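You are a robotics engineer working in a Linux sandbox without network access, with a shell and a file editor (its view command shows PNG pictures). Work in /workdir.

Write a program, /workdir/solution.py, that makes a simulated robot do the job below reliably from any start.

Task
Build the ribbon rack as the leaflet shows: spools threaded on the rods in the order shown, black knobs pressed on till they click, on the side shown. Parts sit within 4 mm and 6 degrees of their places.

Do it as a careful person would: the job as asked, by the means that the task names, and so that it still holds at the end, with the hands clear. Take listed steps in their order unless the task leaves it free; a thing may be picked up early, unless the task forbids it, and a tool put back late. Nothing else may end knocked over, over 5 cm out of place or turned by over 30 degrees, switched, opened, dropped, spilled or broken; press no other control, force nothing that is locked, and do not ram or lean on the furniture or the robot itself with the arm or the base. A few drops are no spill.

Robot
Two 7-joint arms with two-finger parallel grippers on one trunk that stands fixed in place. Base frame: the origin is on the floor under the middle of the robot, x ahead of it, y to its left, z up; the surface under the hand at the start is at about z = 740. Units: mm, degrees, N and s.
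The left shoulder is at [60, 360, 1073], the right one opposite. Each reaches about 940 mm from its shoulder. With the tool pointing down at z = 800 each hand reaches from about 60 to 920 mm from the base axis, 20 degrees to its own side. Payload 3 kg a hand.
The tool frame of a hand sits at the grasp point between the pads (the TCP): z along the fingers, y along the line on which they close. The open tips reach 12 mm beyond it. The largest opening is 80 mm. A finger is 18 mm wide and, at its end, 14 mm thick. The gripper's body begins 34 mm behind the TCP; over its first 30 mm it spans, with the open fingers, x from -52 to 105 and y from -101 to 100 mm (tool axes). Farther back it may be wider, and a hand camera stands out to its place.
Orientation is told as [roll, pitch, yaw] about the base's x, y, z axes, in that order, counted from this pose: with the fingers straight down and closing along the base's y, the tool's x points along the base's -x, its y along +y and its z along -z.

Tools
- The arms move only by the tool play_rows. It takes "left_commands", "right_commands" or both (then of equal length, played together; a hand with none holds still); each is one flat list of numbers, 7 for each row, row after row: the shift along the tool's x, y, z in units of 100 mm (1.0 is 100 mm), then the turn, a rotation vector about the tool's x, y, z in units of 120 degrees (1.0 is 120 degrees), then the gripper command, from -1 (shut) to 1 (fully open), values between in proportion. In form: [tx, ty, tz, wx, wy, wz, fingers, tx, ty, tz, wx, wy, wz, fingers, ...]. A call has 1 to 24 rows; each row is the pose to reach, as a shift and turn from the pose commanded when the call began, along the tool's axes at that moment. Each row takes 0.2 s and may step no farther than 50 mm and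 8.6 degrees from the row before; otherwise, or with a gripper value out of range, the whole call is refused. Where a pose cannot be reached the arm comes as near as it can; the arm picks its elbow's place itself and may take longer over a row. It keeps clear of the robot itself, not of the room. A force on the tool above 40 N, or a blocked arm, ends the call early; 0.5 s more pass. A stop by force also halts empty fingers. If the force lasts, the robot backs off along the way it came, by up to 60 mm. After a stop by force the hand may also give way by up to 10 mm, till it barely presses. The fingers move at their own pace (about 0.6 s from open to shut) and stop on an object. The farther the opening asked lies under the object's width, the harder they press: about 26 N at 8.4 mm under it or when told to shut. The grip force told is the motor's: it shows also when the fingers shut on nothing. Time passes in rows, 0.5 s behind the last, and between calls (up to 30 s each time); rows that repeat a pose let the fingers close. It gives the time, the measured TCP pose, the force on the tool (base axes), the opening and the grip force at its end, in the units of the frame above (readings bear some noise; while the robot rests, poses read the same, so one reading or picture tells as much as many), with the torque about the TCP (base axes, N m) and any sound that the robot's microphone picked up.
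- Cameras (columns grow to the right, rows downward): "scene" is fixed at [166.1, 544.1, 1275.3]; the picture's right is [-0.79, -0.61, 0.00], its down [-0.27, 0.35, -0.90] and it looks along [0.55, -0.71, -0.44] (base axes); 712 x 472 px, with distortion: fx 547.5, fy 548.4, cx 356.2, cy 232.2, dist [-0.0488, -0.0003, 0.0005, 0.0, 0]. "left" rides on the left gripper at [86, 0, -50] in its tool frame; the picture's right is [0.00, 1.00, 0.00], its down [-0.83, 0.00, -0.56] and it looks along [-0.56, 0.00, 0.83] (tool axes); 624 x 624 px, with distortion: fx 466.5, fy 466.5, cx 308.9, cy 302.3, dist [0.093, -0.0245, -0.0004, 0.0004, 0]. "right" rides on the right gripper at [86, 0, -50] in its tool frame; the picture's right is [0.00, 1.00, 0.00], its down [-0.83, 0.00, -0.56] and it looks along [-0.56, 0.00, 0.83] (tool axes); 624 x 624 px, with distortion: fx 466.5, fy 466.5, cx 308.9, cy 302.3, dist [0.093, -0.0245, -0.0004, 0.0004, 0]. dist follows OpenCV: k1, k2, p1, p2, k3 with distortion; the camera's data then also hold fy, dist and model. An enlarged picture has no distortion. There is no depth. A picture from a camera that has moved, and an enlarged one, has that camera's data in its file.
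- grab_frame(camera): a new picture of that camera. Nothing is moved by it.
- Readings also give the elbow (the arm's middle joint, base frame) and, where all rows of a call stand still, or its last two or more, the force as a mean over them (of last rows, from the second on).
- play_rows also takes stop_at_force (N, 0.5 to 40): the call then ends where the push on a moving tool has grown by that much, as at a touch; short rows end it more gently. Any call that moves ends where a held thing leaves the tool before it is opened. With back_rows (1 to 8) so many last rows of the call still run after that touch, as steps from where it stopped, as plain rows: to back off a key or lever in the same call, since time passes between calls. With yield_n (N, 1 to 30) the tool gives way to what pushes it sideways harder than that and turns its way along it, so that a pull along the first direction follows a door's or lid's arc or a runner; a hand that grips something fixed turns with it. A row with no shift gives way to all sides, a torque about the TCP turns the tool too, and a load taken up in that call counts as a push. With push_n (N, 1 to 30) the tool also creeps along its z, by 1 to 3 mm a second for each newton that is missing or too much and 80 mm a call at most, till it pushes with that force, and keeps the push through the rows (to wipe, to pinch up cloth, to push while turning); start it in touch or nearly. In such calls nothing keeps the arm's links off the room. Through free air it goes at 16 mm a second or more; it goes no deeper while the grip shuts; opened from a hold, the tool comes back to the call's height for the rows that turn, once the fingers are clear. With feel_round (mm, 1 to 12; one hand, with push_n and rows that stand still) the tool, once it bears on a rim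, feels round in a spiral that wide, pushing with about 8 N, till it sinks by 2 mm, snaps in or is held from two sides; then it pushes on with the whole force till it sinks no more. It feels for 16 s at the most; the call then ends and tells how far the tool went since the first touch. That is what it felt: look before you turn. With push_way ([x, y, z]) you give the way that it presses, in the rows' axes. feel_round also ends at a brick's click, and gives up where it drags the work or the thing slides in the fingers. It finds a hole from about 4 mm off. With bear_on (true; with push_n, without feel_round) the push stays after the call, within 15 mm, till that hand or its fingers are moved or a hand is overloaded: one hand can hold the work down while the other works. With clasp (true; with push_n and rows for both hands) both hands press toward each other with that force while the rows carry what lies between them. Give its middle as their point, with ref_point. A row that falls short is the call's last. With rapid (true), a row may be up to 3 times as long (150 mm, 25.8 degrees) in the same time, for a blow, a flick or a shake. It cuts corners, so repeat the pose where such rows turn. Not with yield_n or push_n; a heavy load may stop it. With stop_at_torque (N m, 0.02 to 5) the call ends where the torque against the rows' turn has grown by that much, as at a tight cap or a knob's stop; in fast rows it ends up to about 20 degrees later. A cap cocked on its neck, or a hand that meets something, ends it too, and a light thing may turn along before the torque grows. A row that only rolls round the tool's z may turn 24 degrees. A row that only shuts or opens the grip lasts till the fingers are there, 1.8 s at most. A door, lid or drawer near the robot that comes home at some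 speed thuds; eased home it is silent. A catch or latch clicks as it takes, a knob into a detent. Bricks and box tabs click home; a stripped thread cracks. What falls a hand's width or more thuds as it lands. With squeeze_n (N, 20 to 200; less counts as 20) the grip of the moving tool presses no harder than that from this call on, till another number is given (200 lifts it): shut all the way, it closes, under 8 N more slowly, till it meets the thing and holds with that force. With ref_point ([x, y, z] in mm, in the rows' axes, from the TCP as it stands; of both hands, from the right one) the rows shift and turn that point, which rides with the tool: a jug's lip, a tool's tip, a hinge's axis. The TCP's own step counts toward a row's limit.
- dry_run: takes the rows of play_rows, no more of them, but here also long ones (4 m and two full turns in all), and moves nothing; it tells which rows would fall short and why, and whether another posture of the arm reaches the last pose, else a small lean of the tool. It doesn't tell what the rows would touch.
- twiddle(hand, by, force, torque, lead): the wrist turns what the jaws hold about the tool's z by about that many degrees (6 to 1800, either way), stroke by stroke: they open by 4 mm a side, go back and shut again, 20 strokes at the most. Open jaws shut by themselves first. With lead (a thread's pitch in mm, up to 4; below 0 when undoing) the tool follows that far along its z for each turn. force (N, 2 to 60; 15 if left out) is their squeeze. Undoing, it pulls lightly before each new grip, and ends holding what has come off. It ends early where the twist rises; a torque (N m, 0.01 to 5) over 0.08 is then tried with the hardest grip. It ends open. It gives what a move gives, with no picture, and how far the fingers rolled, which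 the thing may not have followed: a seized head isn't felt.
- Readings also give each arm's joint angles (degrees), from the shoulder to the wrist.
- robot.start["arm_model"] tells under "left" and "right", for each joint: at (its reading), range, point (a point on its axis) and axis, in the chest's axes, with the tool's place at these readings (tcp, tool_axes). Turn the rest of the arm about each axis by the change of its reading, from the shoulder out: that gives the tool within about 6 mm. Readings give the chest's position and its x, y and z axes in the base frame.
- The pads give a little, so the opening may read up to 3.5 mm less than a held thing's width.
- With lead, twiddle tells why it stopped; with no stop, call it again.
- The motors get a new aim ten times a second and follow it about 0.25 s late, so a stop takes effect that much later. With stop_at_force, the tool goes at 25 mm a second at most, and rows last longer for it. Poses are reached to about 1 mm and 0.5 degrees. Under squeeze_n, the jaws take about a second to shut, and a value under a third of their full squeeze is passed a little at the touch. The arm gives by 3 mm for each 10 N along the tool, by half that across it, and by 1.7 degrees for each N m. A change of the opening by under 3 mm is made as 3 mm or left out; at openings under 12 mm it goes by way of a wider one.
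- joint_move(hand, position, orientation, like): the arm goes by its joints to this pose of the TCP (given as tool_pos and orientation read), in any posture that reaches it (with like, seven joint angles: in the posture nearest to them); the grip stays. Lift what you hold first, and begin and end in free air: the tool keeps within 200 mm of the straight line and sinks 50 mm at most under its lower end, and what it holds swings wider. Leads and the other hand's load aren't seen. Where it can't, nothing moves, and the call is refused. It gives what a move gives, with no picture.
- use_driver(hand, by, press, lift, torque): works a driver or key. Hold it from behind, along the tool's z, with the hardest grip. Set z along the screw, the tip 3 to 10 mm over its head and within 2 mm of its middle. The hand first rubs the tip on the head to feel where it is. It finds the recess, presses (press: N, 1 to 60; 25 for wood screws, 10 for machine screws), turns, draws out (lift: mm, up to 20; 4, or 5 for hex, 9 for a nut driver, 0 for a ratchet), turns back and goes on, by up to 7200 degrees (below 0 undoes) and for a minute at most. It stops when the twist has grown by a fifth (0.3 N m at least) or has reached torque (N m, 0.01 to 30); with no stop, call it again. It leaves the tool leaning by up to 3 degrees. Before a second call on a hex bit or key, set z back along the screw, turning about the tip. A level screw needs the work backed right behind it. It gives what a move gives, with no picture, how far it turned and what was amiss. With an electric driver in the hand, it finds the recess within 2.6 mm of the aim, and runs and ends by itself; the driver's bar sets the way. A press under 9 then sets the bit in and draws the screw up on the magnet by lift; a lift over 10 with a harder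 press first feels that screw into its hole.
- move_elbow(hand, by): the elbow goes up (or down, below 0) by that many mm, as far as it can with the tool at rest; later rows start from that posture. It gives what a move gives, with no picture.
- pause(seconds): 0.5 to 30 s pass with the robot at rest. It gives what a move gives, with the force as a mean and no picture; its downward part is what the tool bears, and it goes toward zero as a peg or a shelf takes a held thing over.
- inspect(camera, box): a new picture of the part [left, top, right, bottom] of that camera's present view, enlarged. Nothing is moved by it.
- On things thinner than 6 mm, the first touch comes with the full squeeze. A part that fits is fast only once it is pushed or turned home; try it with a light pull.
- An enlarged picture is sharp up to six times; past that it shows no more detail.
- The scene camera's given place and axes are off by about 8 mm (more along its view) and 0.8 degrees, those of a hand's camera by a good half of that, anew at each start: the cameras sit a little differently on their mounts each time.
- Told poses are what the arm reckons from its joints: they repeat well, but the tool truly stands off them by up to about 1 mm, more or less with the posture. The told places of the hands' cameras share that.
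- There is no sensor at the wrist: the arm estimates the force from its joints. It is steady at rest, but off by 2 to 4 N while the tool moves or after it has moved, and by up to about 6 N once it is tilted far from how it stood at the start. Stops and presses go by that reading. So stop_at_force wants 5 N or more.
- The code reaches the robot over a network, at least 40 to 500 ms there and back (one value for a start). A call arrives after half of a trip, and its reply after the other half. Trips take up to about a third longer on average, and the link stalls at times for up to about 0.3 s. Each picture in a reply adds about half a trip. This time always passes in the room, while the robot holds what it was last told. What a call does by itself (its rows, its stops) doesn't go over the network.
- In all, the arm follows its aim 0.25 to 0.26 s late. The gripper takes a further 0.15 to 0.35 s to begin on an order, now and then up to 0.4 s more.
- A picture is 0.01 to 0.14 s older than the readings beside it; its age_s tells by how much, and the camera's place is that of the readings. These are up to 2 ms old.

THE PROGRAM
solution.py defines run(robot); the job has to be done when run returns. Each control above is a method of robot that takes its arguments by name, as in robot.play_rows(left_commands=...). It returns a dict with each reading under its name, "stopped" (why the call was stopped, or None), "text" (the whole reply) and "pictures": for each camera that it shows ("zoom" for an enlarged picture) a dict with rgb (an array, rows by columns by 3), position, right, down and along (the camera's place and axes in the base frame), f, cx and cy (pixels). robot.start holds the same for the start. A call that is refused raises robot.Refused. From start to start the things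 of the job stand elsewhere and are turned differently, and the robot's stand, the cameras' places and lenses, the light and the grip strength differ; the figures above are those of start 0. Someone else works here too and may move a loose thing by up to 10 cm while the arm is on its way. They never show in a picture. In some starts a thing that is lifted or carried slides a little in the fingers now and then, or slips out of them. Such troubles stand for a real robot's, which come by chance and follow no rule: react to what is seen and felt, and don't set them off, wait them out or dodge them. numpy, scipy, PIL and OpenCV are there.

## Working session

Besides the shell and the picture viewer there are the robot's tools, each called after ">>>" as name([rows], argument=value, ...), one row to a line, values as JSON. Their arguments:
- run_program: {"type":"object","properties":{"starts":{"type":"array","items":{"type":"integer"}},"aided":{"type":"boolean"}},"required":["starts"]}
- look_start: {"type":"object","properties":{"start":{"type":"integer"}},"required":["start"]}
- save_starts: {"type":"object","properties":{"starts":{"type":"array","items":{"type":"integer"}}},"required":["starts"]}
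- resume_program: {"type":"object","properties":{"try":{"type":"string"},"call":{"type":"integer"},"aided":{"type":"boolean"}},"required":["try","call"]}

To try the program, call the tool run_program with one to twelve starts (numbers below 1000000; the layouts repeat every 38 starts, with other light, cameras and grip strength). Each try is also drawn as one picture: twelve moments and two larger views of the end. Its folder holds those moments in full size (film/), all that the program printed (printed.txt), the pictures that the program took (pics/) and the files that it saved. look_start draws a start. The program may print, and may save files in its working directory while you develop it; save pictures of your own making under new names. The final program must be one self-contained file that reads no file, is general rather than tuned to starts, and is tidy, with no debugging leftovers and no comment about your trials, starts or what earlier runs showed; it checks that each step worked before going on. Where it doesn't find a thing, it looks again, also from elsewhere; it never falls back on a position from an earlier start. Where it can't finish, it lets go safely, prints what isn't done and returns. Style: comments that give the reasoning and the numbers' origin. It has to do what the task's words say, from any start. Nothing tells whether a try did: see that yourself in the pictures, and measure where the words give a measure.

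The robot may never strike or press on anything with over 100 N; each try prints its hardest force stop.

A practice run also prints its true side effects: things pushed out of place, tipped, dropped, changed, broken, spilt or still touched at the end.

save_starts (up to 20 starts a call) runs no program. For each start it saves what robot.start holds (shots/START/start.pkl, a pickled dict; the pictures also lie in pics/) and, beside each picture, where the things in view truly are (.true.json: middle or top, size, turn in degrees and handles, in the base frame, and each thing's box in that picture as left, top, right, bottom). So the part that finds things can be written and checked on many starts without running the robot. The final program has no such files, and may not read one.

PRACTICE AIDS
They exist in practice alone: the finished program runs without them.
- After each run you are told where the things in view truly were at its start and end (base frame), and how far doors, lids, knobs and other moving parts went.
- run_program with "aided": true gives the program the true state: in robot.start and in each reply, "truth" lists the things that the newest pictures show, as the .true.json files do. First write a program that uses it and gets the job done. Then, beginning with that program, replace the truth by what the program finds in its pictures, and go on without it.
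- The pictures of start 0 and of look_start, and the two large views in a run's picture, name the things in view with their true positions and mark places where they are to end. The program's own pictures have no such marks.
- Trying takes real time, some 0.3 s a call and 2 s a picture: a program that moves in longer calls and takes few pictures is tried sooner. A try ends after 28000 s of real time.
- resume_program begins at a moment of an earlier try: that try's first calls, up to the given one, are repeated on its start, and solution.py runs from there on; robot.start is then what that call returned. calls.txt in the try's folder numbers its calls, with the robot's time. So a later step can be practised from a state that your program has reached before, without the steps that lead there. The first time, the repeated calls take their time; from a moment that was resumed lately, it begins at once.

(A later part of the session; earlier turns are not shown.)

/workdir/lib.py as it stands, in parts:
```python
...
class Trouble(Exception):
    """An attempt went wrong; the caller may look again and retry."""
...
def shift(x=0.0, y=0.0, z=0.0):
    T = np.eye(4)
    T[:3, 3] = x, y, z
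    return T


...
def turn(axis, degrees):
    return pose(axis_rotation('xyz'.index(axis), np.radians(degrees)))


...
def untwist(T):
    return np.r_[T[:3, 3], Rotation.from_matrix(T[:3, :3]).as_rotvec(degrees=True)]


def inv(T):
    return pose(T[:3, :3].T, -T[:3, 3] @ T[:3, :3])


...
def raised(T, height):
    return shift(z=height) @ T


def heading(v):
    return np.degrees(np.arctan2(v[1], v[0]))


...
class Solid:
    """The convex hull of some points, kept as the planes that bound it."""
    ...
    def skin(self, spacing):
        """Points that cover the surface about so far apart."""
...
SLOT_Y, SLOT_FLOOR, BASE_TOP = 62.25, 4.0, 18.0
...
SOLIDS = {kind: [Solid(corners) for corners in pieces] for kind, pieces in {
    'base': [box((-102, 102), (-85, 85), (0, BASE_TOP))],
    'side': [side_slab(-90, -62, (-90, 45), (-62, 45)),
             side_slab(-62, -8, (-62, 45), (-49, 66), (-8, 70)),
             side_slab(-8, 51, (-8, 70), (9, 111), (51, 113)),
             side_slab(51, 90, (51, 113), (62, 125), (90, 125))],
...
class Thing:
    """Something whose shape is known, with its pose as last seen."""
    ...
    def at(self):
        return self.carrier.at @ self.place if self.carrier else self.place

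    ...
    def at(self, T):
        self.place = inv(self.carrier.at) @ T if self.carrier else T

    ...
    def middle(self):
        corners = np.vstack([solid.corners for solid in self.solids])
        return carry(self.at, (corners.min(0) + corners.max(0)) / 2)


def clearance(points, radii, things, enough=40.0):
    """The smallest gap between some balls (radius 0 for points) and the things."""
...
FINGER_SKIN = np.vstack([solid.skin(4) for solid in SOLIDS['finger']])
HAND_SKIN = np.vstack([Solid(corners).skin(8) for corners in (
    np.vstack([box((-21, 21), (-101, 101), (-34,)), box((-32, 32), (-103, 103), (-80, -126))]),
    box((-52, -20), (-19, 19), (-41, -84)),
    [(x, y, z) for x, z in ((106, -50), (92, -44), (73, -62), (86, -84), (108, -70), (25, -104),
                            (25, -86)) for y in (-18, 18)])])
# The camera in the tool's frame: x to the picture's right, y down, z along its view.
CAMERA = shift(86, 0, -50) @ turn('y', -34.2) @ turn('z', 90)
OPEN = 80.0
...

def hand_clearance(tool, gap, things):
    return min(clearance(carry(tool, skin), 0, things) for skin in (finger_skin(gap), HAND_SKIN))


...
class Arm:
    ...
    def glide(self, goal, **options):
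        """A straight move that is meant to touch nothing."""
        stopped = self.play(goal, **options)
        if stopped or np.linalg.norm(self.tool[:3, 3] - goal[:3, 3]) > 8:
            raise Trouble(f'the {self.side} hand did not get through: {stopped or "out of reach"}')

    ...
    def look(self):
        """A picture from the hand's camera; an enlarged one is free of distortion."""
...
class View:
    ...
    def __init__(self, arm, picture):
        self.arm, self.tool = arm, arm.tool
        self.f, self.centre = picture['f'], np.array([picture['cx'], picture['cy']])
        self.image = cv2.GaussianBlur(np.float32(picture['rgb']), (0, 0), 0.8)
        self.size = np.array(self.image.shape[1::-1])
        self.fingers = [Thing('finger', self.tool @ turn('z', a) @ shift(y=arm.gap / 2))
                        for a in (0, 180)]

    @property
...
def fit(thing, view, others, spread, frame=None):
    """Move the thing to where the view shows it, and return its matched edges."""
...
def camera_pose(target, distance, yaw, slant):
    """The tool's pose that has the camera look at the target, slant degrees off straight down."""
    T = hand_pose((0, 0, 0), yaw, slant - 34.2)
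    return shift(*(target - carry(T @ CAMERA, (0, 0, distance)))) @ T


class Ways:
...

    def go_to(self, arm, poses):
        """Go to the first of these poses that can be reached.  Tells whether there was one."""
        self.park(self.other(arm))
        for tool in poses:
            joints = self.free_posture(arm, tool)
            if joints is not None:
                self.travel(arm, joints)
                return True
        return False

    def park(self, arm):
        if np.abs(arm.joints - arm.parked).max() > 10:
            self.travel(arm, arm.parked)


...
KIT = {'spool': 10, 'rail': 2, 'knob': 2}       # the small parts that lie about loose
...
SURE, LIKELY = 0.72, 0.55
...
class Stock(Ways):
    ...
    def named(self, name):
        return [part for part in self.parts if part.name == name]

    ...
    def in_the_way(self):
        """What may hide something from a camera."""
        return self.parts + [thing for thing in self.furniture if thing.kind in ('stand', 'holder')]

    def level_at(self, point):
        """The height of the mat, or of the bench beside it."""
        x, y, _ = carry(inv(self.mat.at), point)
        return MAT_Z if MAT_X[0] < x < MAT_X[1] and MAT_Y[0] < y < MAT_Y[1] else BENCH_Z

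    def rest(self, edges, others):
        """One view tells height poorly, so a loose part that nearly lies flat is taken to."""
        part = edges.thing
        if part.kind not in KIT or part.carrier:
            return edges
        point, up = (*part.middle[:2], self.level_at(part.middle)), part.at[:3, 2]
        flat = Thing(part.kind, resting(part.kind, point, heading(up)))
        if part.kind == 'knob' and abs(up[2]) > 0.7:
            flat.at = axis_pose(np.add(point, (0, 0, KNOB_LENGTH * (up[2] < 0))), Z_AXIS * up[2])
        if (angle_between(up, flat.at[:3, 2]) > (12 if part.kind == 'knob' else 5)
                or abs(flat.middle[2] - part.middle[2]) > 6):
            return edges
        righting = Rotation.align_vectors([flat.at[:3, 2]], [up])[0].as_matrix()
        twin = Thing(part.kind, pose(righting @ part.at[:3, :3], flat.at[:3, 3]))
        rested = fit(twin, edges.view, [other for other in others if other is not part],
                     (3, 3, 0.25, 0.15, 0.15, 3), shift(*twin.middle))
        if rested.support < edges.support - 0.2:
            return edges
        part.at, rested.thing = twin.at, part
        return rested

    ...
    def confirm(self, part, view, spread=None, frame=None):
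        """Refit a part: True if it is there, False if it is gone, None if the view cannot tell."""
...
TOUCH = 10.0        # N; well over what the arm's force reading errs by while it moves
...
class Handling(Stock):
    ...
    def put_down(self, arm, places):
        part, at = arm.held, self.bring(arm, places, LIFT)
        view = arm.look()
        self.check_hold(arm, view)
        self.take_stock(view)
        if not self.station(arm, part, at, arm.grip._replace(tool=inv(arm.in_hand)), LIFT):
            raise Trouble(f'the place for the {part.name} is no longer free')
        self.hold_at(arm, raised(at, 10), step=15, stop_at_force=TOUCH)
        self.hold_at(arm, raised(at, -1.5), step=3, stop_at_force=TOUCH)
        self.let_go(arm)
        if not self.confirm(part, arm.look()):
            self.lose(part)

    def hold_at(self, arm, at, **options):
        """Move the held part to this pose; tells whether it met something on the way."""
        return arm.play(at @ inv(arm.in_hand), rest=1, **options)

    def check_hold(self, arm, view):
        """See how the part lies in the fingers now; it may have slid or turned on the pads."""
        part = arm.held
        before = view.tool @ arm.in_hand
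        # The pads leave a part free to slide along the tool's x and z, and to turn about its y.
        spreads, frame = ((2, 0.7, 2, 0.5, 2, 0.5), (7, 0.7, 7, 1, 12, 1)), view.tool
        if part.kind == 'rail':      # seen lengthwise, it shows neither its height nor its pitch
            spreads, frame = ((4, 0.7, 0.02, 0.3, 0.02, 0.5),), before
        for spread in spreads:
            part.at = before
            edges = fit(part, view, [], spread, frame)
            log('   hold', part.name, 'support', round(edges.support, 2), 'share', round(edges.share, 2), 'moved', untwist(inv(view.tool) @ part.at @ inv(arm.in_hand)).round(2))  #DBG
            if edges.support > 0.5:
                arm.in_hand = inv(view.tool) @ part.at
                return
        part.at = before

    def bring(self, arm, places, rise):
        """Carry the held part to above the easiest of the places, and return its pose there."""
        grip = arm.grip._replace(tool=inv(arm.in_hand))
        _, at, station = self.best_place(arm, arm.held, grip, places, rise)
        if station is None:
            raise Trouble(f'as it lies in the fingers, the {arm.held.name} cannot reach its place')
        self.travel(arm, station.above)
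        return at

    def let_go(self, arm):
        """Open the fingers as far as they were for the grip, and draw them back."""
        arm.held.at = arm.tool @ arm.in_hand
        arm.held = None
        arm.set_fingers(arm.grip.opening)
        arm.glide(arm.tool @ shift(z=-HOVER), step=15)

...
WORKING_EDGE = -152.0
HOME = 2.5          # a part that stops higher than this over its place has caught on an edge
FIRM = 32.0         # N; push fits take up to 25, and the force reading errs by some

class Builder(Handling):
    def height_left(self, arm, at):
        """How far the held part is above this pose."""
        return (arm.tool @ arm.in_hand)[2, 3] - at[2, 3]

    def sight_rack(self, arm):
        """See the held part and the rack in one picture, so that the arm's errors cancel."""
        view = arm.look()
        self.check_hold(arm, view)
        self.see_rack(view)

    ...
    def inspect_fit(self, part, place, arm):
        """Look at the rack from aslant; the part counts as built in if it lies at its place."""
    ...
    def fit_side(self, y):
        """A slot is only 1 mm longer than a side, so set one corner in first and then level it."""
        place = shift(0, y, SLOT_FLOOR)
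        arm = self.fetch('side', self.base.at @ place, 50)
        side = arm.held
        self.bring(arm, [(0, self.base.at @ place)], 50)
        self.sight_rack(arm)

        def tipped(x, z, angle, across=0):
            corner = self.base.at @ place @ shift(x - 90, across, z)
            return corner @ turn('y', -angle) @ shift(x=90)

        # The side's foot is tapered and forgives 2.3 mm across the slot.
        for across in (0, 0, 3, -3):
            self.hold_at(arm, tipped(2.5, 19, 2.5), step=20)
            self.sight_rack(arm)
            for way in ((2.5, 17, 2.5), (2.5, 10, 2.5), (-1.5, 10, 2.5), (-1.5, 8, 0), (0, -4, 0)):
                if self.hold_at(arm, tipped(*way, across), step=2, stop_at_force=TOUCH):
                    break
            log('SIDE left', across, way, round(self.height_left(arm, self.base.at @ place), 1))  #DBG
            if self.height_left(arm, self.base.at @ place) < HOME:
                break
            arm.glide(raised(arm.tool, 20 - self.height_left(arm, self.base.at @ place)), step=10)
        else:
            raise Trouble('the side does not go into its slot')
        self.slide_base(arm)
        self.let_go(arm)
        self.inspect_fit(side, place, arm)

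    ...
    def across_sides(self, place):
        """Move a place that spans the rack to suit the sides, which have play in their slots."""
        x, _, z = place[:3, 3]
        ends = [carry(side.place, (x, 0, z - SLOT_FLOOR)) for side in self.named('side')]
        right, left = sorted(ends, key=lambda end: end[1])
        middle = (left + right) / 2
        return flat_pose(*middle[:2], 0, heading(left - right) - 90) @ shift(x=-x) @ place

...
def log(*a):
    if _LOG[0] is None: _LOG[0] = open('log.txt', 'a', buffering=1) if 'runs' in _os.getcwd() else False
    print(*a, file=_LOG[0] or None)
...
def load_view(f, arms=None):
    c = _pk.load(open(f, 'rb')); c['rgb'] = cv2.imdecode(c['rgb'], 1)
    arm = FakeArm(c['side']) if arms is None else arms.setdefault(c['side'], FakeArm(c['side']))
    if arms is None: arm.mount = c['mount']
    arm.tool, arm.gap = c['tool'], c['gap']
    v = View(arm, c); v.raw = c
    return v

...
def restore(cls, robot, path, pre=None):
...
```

View /workdir/v/a.png

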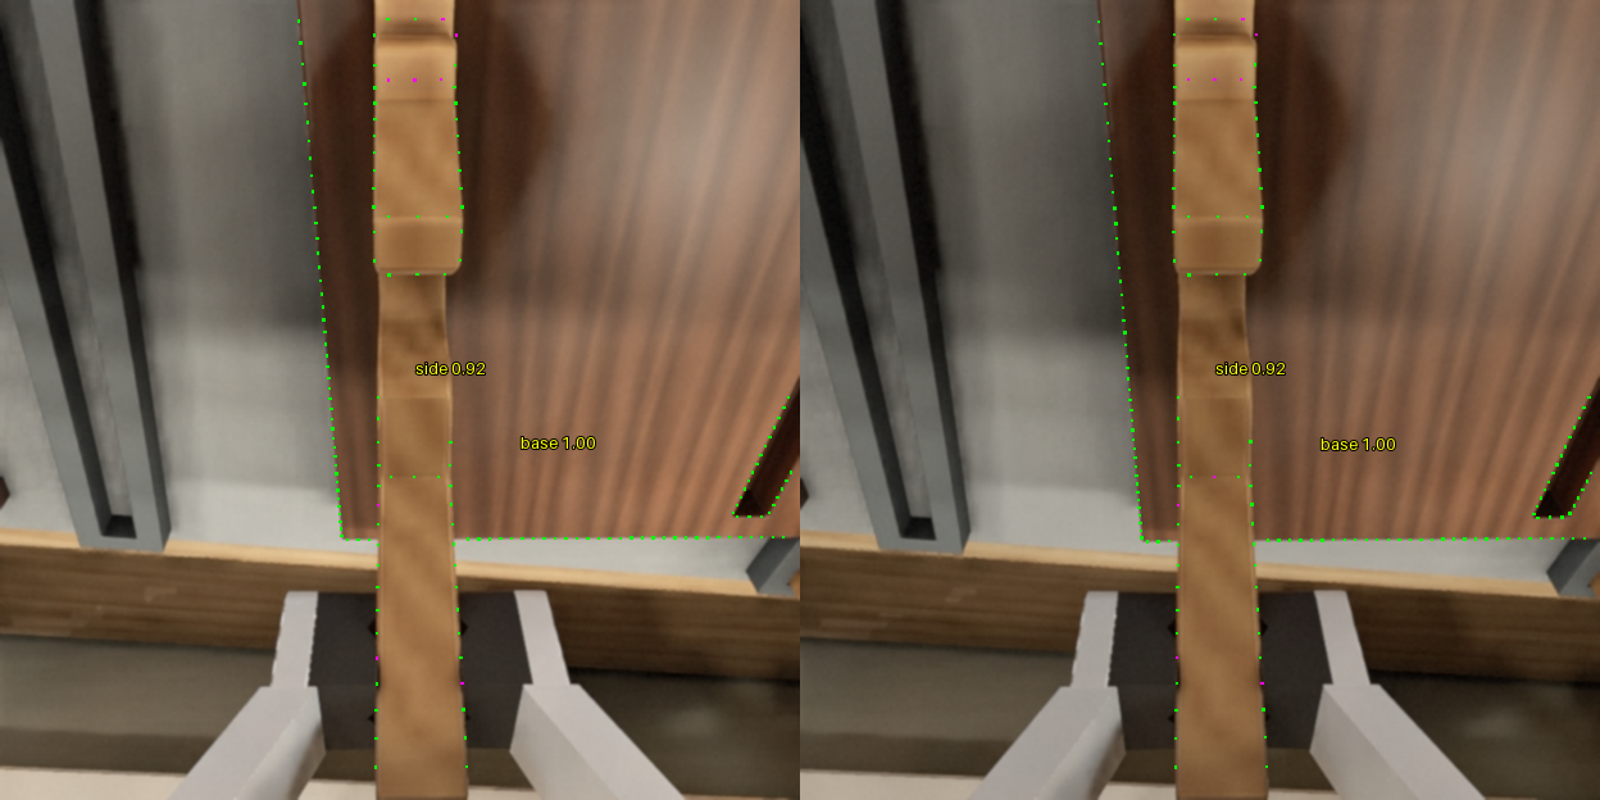

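```bash
cd /workdir
python3 - <<'E'
p='/workdir/src/p3_arm.py'; s=open(p).read()
s=s.replace("""HAND_SKIN = np.vstack([Solid(corners).skin(8) for corners in (
""","""SOLIDS['hand'] = [Solid(corners) for corners in (
""").replace("""                            (25, -86)) for y in (-18, 18)])])
""","""                            (25, -86)) for y in (-18, 18)])]
HAND_SKIN = np.vstack([solid.skin(8) for solid in SOLIDS['hand']])
""")
s=s.replace('''def hand_clearance(''','''def hand_things(tool, gap):
    """The two fingers and the hand's body."""
    return ([Thing('finger', tool @ turn('z', half) @ shift(y=gap / 2)) for half in (0, 180)]
            + [Thing('hand', tool)])


def hand_clearance(''')
open(p,'w').write(s)
p='/workdir/src/p4_vision.py'; s=open(p).read()
s=s.replace("""        self.fingers = [Thing('finger', self.tool @ turn('z', a) @ shift(y=arm.gap / 2))
                        for a in (0, 180)]
""","""        self.fingers = hand_things(self.tool, arm.gap)[:2]
""")
open(p,'w').write(s)
p='/workdir/src/p5_ways.py'; s=open(p).read()
s=s.replace("""    def go_to(self, arm, poses):""","""    def go_to(self, arm, poses, alone=True):""").replace("""        self.park(self.other(arm))
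        for tool in poses:""","""        if alone:
            self.park(self.other(arm))
        for tool in poses:""")
open(p,'w').write(s)
p='/workdir/src/p6_stock.py'; s=open(p).read()
s=s.replace("""        if part.kind not in KIT or part.carrier:
            return edges
        point, up = (*part.middle[:2], self.level_at(part.middle)), part.at[:3, 2]
""","""        if part.kind not in (*KIT, 'side') or part.carrier:
            return edges
        point, up = np.r_[part.middle[:2], self.level_at(part.middle)], part.at[:3, 2]
        if part.kind == 'side' and clearance(point[None] + (0, 0, 9), 0, [self.base]) < 0:
            point[2] += SLOT_FLOOR
""")
s=s.replace("(3, 3, 0.25, 0.15, 0.15, 3), shift(*twin.middle))","(3, 3, 0.1, 0.1, 0.1, 3), shift(*twin.middle))")
open(p,'w').write(s)
p='/workdir/src/p7_handling.py'; s=open(p).read()
s=s.replace("""        spreads, frame = ((2, 0.7, 2, 0.5, 2, 0.5), (7, 0.7, 7, 1, 12, 1)), view.tool
        if part.kind == 'rail':      # seen lengthwise, it shows neither its height nor its pitch
            spreads, frame = ((4, 0.7, 0.02, 0.3, 0.02, 0.5),), before
        for spread in spreads:
            part.at = before
            edges = fit(part, view, [], spread, frame)
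""","""        spreads = (2, 0.7, 2, 0.5, 2, 0.5), (7, 0.7, 7, 1, 12, 1)
        if part.kind in ('side', 'rail'):      # a board seen edge-on does not show that
            spreads = [(0.02, 0.7, 0.02, 0.5, 0.02, 0.5)]
        for spread in spreads:
            part.at = before
            edges = fit(part, view, [], spread, view.tool)
""")
s=s.replace('''    def bring(self, arm, places, rise):''','''    def watch(self, arm):
        """Have the other camera look at a held board's face, which shows how far it has slid."""
        part, other, base = arm.held, self.other(arm), self.base
        part.at, known = arm.tool @ arm.in_hand, base.at
        poses = [camera_pose(part.middle, 270, heading(arm.tool[:3, 1]) + half + aside, slant)
                 for aside in (0, 25, -25, 45, -45) for slant in (55, 45) for half in (0, 180)]
        if not self.go_to(other, poses, alone=False):
            return
        view, others = other.look(), self.in_the_way() + hand_things(arm.tool, arm.gap)
        # Each arm errs by about 1 mm, so tie this view to the rack as the holding arm saw it.
        if fit(base, view, others, (1.5, 1.5, 1.5, 0.2, 0.2, 0.4)).support > LIKELY:
            view.tool = known @ inv(base.at) @ view.tool
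        log('   watch base', untwist(inv(known) @ base.at).round(1))  #DBG
        base.at = known
        edges = fit(part, view, others, (4, 0.3, 4, 0.1, 3, 0.1), arm.tool)
        log('   WATCH', part.name, 'support', round(edges.support, 2), 'share', round(edges.share, 2), 'moved', untwist(inv(arm.tool) @ part.at @ inv(arm.in_hand)).round(2))  #DBG
        if edges.support > LIKELY:
            arm.in_hand = inv(arm.tool) @ part.at

    def bring(self, arm, places, rise):''')
open(p,'w').write(s)
p='/workdir/src/p8_steps.py'; s=open(p).read()
a=s.index("        # The side's foot is tapered"); b=s.index("        else:\n            raise Trouble('the side does not")
s=s[:a]+'''        # The side's foot is tapered and forgives 2.3 mm across the slot.
        for attempt, across in enumerate((0, 0, 0, 3, -3)):
            self.hold_at(arm, tipped(3.5, 22, 3.5), step=20, stop_at_force=TOUCH)
            self.sight_rack(arm)
            if attempt in (1, 2):
                self.watch(arm)
            for way in ((3.5, 18, 3.5), (3.5, 8.5, 3.5), (-2, 8.5, 3.5), (-2, 8, 0), (0, -6, 0)):
                if self.hold_at(arm, tipped(*way, across), step=2, stop_at_force=TOUCH):
                    break
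            left = self.height_left(arm, self.base.at @ place)
            log('SIDE left', across, way, round(left, 1))  #DBG
            if left < 5:      # on the slot's rim it would stand 14 high
                break
            arm.glide(raised(arm.tool, 24 - left), step=10)
'''+s[b:]
a=s.index("        self.sight_rack(arm)\n        self.hold_at(arm, raised(self.base.at @ place, 17)"); b=s.index("        self.let_go(arm)\n        self.inspect_fit(rail")
s=s[:a]+'''        self.sight_rack(arm)
        # The bevels forgive 1.5 mm either way, so steps of 2 miss nothing.
        for attempt, offset in enumerate([(0, 0), (0, 0), (0, 2), (0, -2), (2, 0), (-2, 0)]):
            if attempt < 2:
                self.hold_at(arm, raised(self.base.at @ place, 19), step=15, stop_at_force=TOUCH)
                self.sight_rack(arm)
            if attempt == 1:
                self.watch(arm)
            seat = self.base.at @ shift(*offset) @ self.across_sides(place)
            if not self.hold_at(arm, raised(seat, 12), step=10, stop_at_force=TOUCH):
                self.hold_at(arm, raised(seat, -8), step=2, stop_at_force=TOUCH)
            left = self.height_left(arm, seat)
            log('RAIL left', offset, round(left, 1))  #DBG
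            if left < 2.5:      # caught on an edge it would stand 6 to 8 high
                break
            arm.glide(raised(arm.tool, 10), step=10)
        else:      # left alone it may yet drop in, or else it shows what is amiss
            self.hold_at(arm, self.base.at @ self.across_sides(place), step=2, stop_at_force=TOUCH)
'''+s[b:]
s=s.replace("HOME = 2.5          # a part that stops higher than this over its place has caught on an edge\n","")
open(p,'w').write(s)
E
python3 build.py dev; cat > /tmp/a.py <<'E'
import sys,glob; sys.path.insert(0,'/workdir')
from lib import *
w=restore(Builder,None,'/workdir/runs/023_start0/state_1.pkl')
side=w.named('side')[1]
for n in (17,18):
    v=load_view(f'/workdir/runs/023_start0/v{n:03d}.pkl'); w.confirm(side,v)
E
python3 /tmp/a.py
```

```text
   confirm side support 0.9 share 0.89 True moved [-0.3 -1.6  0.  -0.   0.  -0.1] at [ 795.1 -278.8  811.5]
   confirm side support 0.83 share 0.82 True moved [-0.3  0.6  0.   0.  -0.   0.1] at [ 794.9 -278.2  811.6]
```

```bash
cd /workdir && ls && wc -l src/*.py solution.py
```

```text
__pycache__
base.py
build.py
c1.py
cal6_0.npy
cal6_1.npy
dims.py
f1.py
f2.py
f3.py
kin.py
lg.sh
lib.py
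m1.py
m2.py
off.py
pics
q1.py
q2.py
q3.py
room.py
runs
sheet.py
shots
solution.py
src
src_bak4
st.py
start0
t1.py
t2.py
t3.py
tab.py
v
vis0.py
vs.py
x1.py
x2.py
x3.py
x4.py
x5.py
x6.py
x7.py
    81 src/dev.py
   175 src/p1_geometry.py
   133 src/p2_kit.py
   275 src/p3_arm.py
   349 src/p4_vision.py
   160 src/p5_ways.py
   295 src/p6_stock.py
   352 src/p7_handling.py
   279 src/p8_steps.py
  2100 solution.py
  4199 total
```

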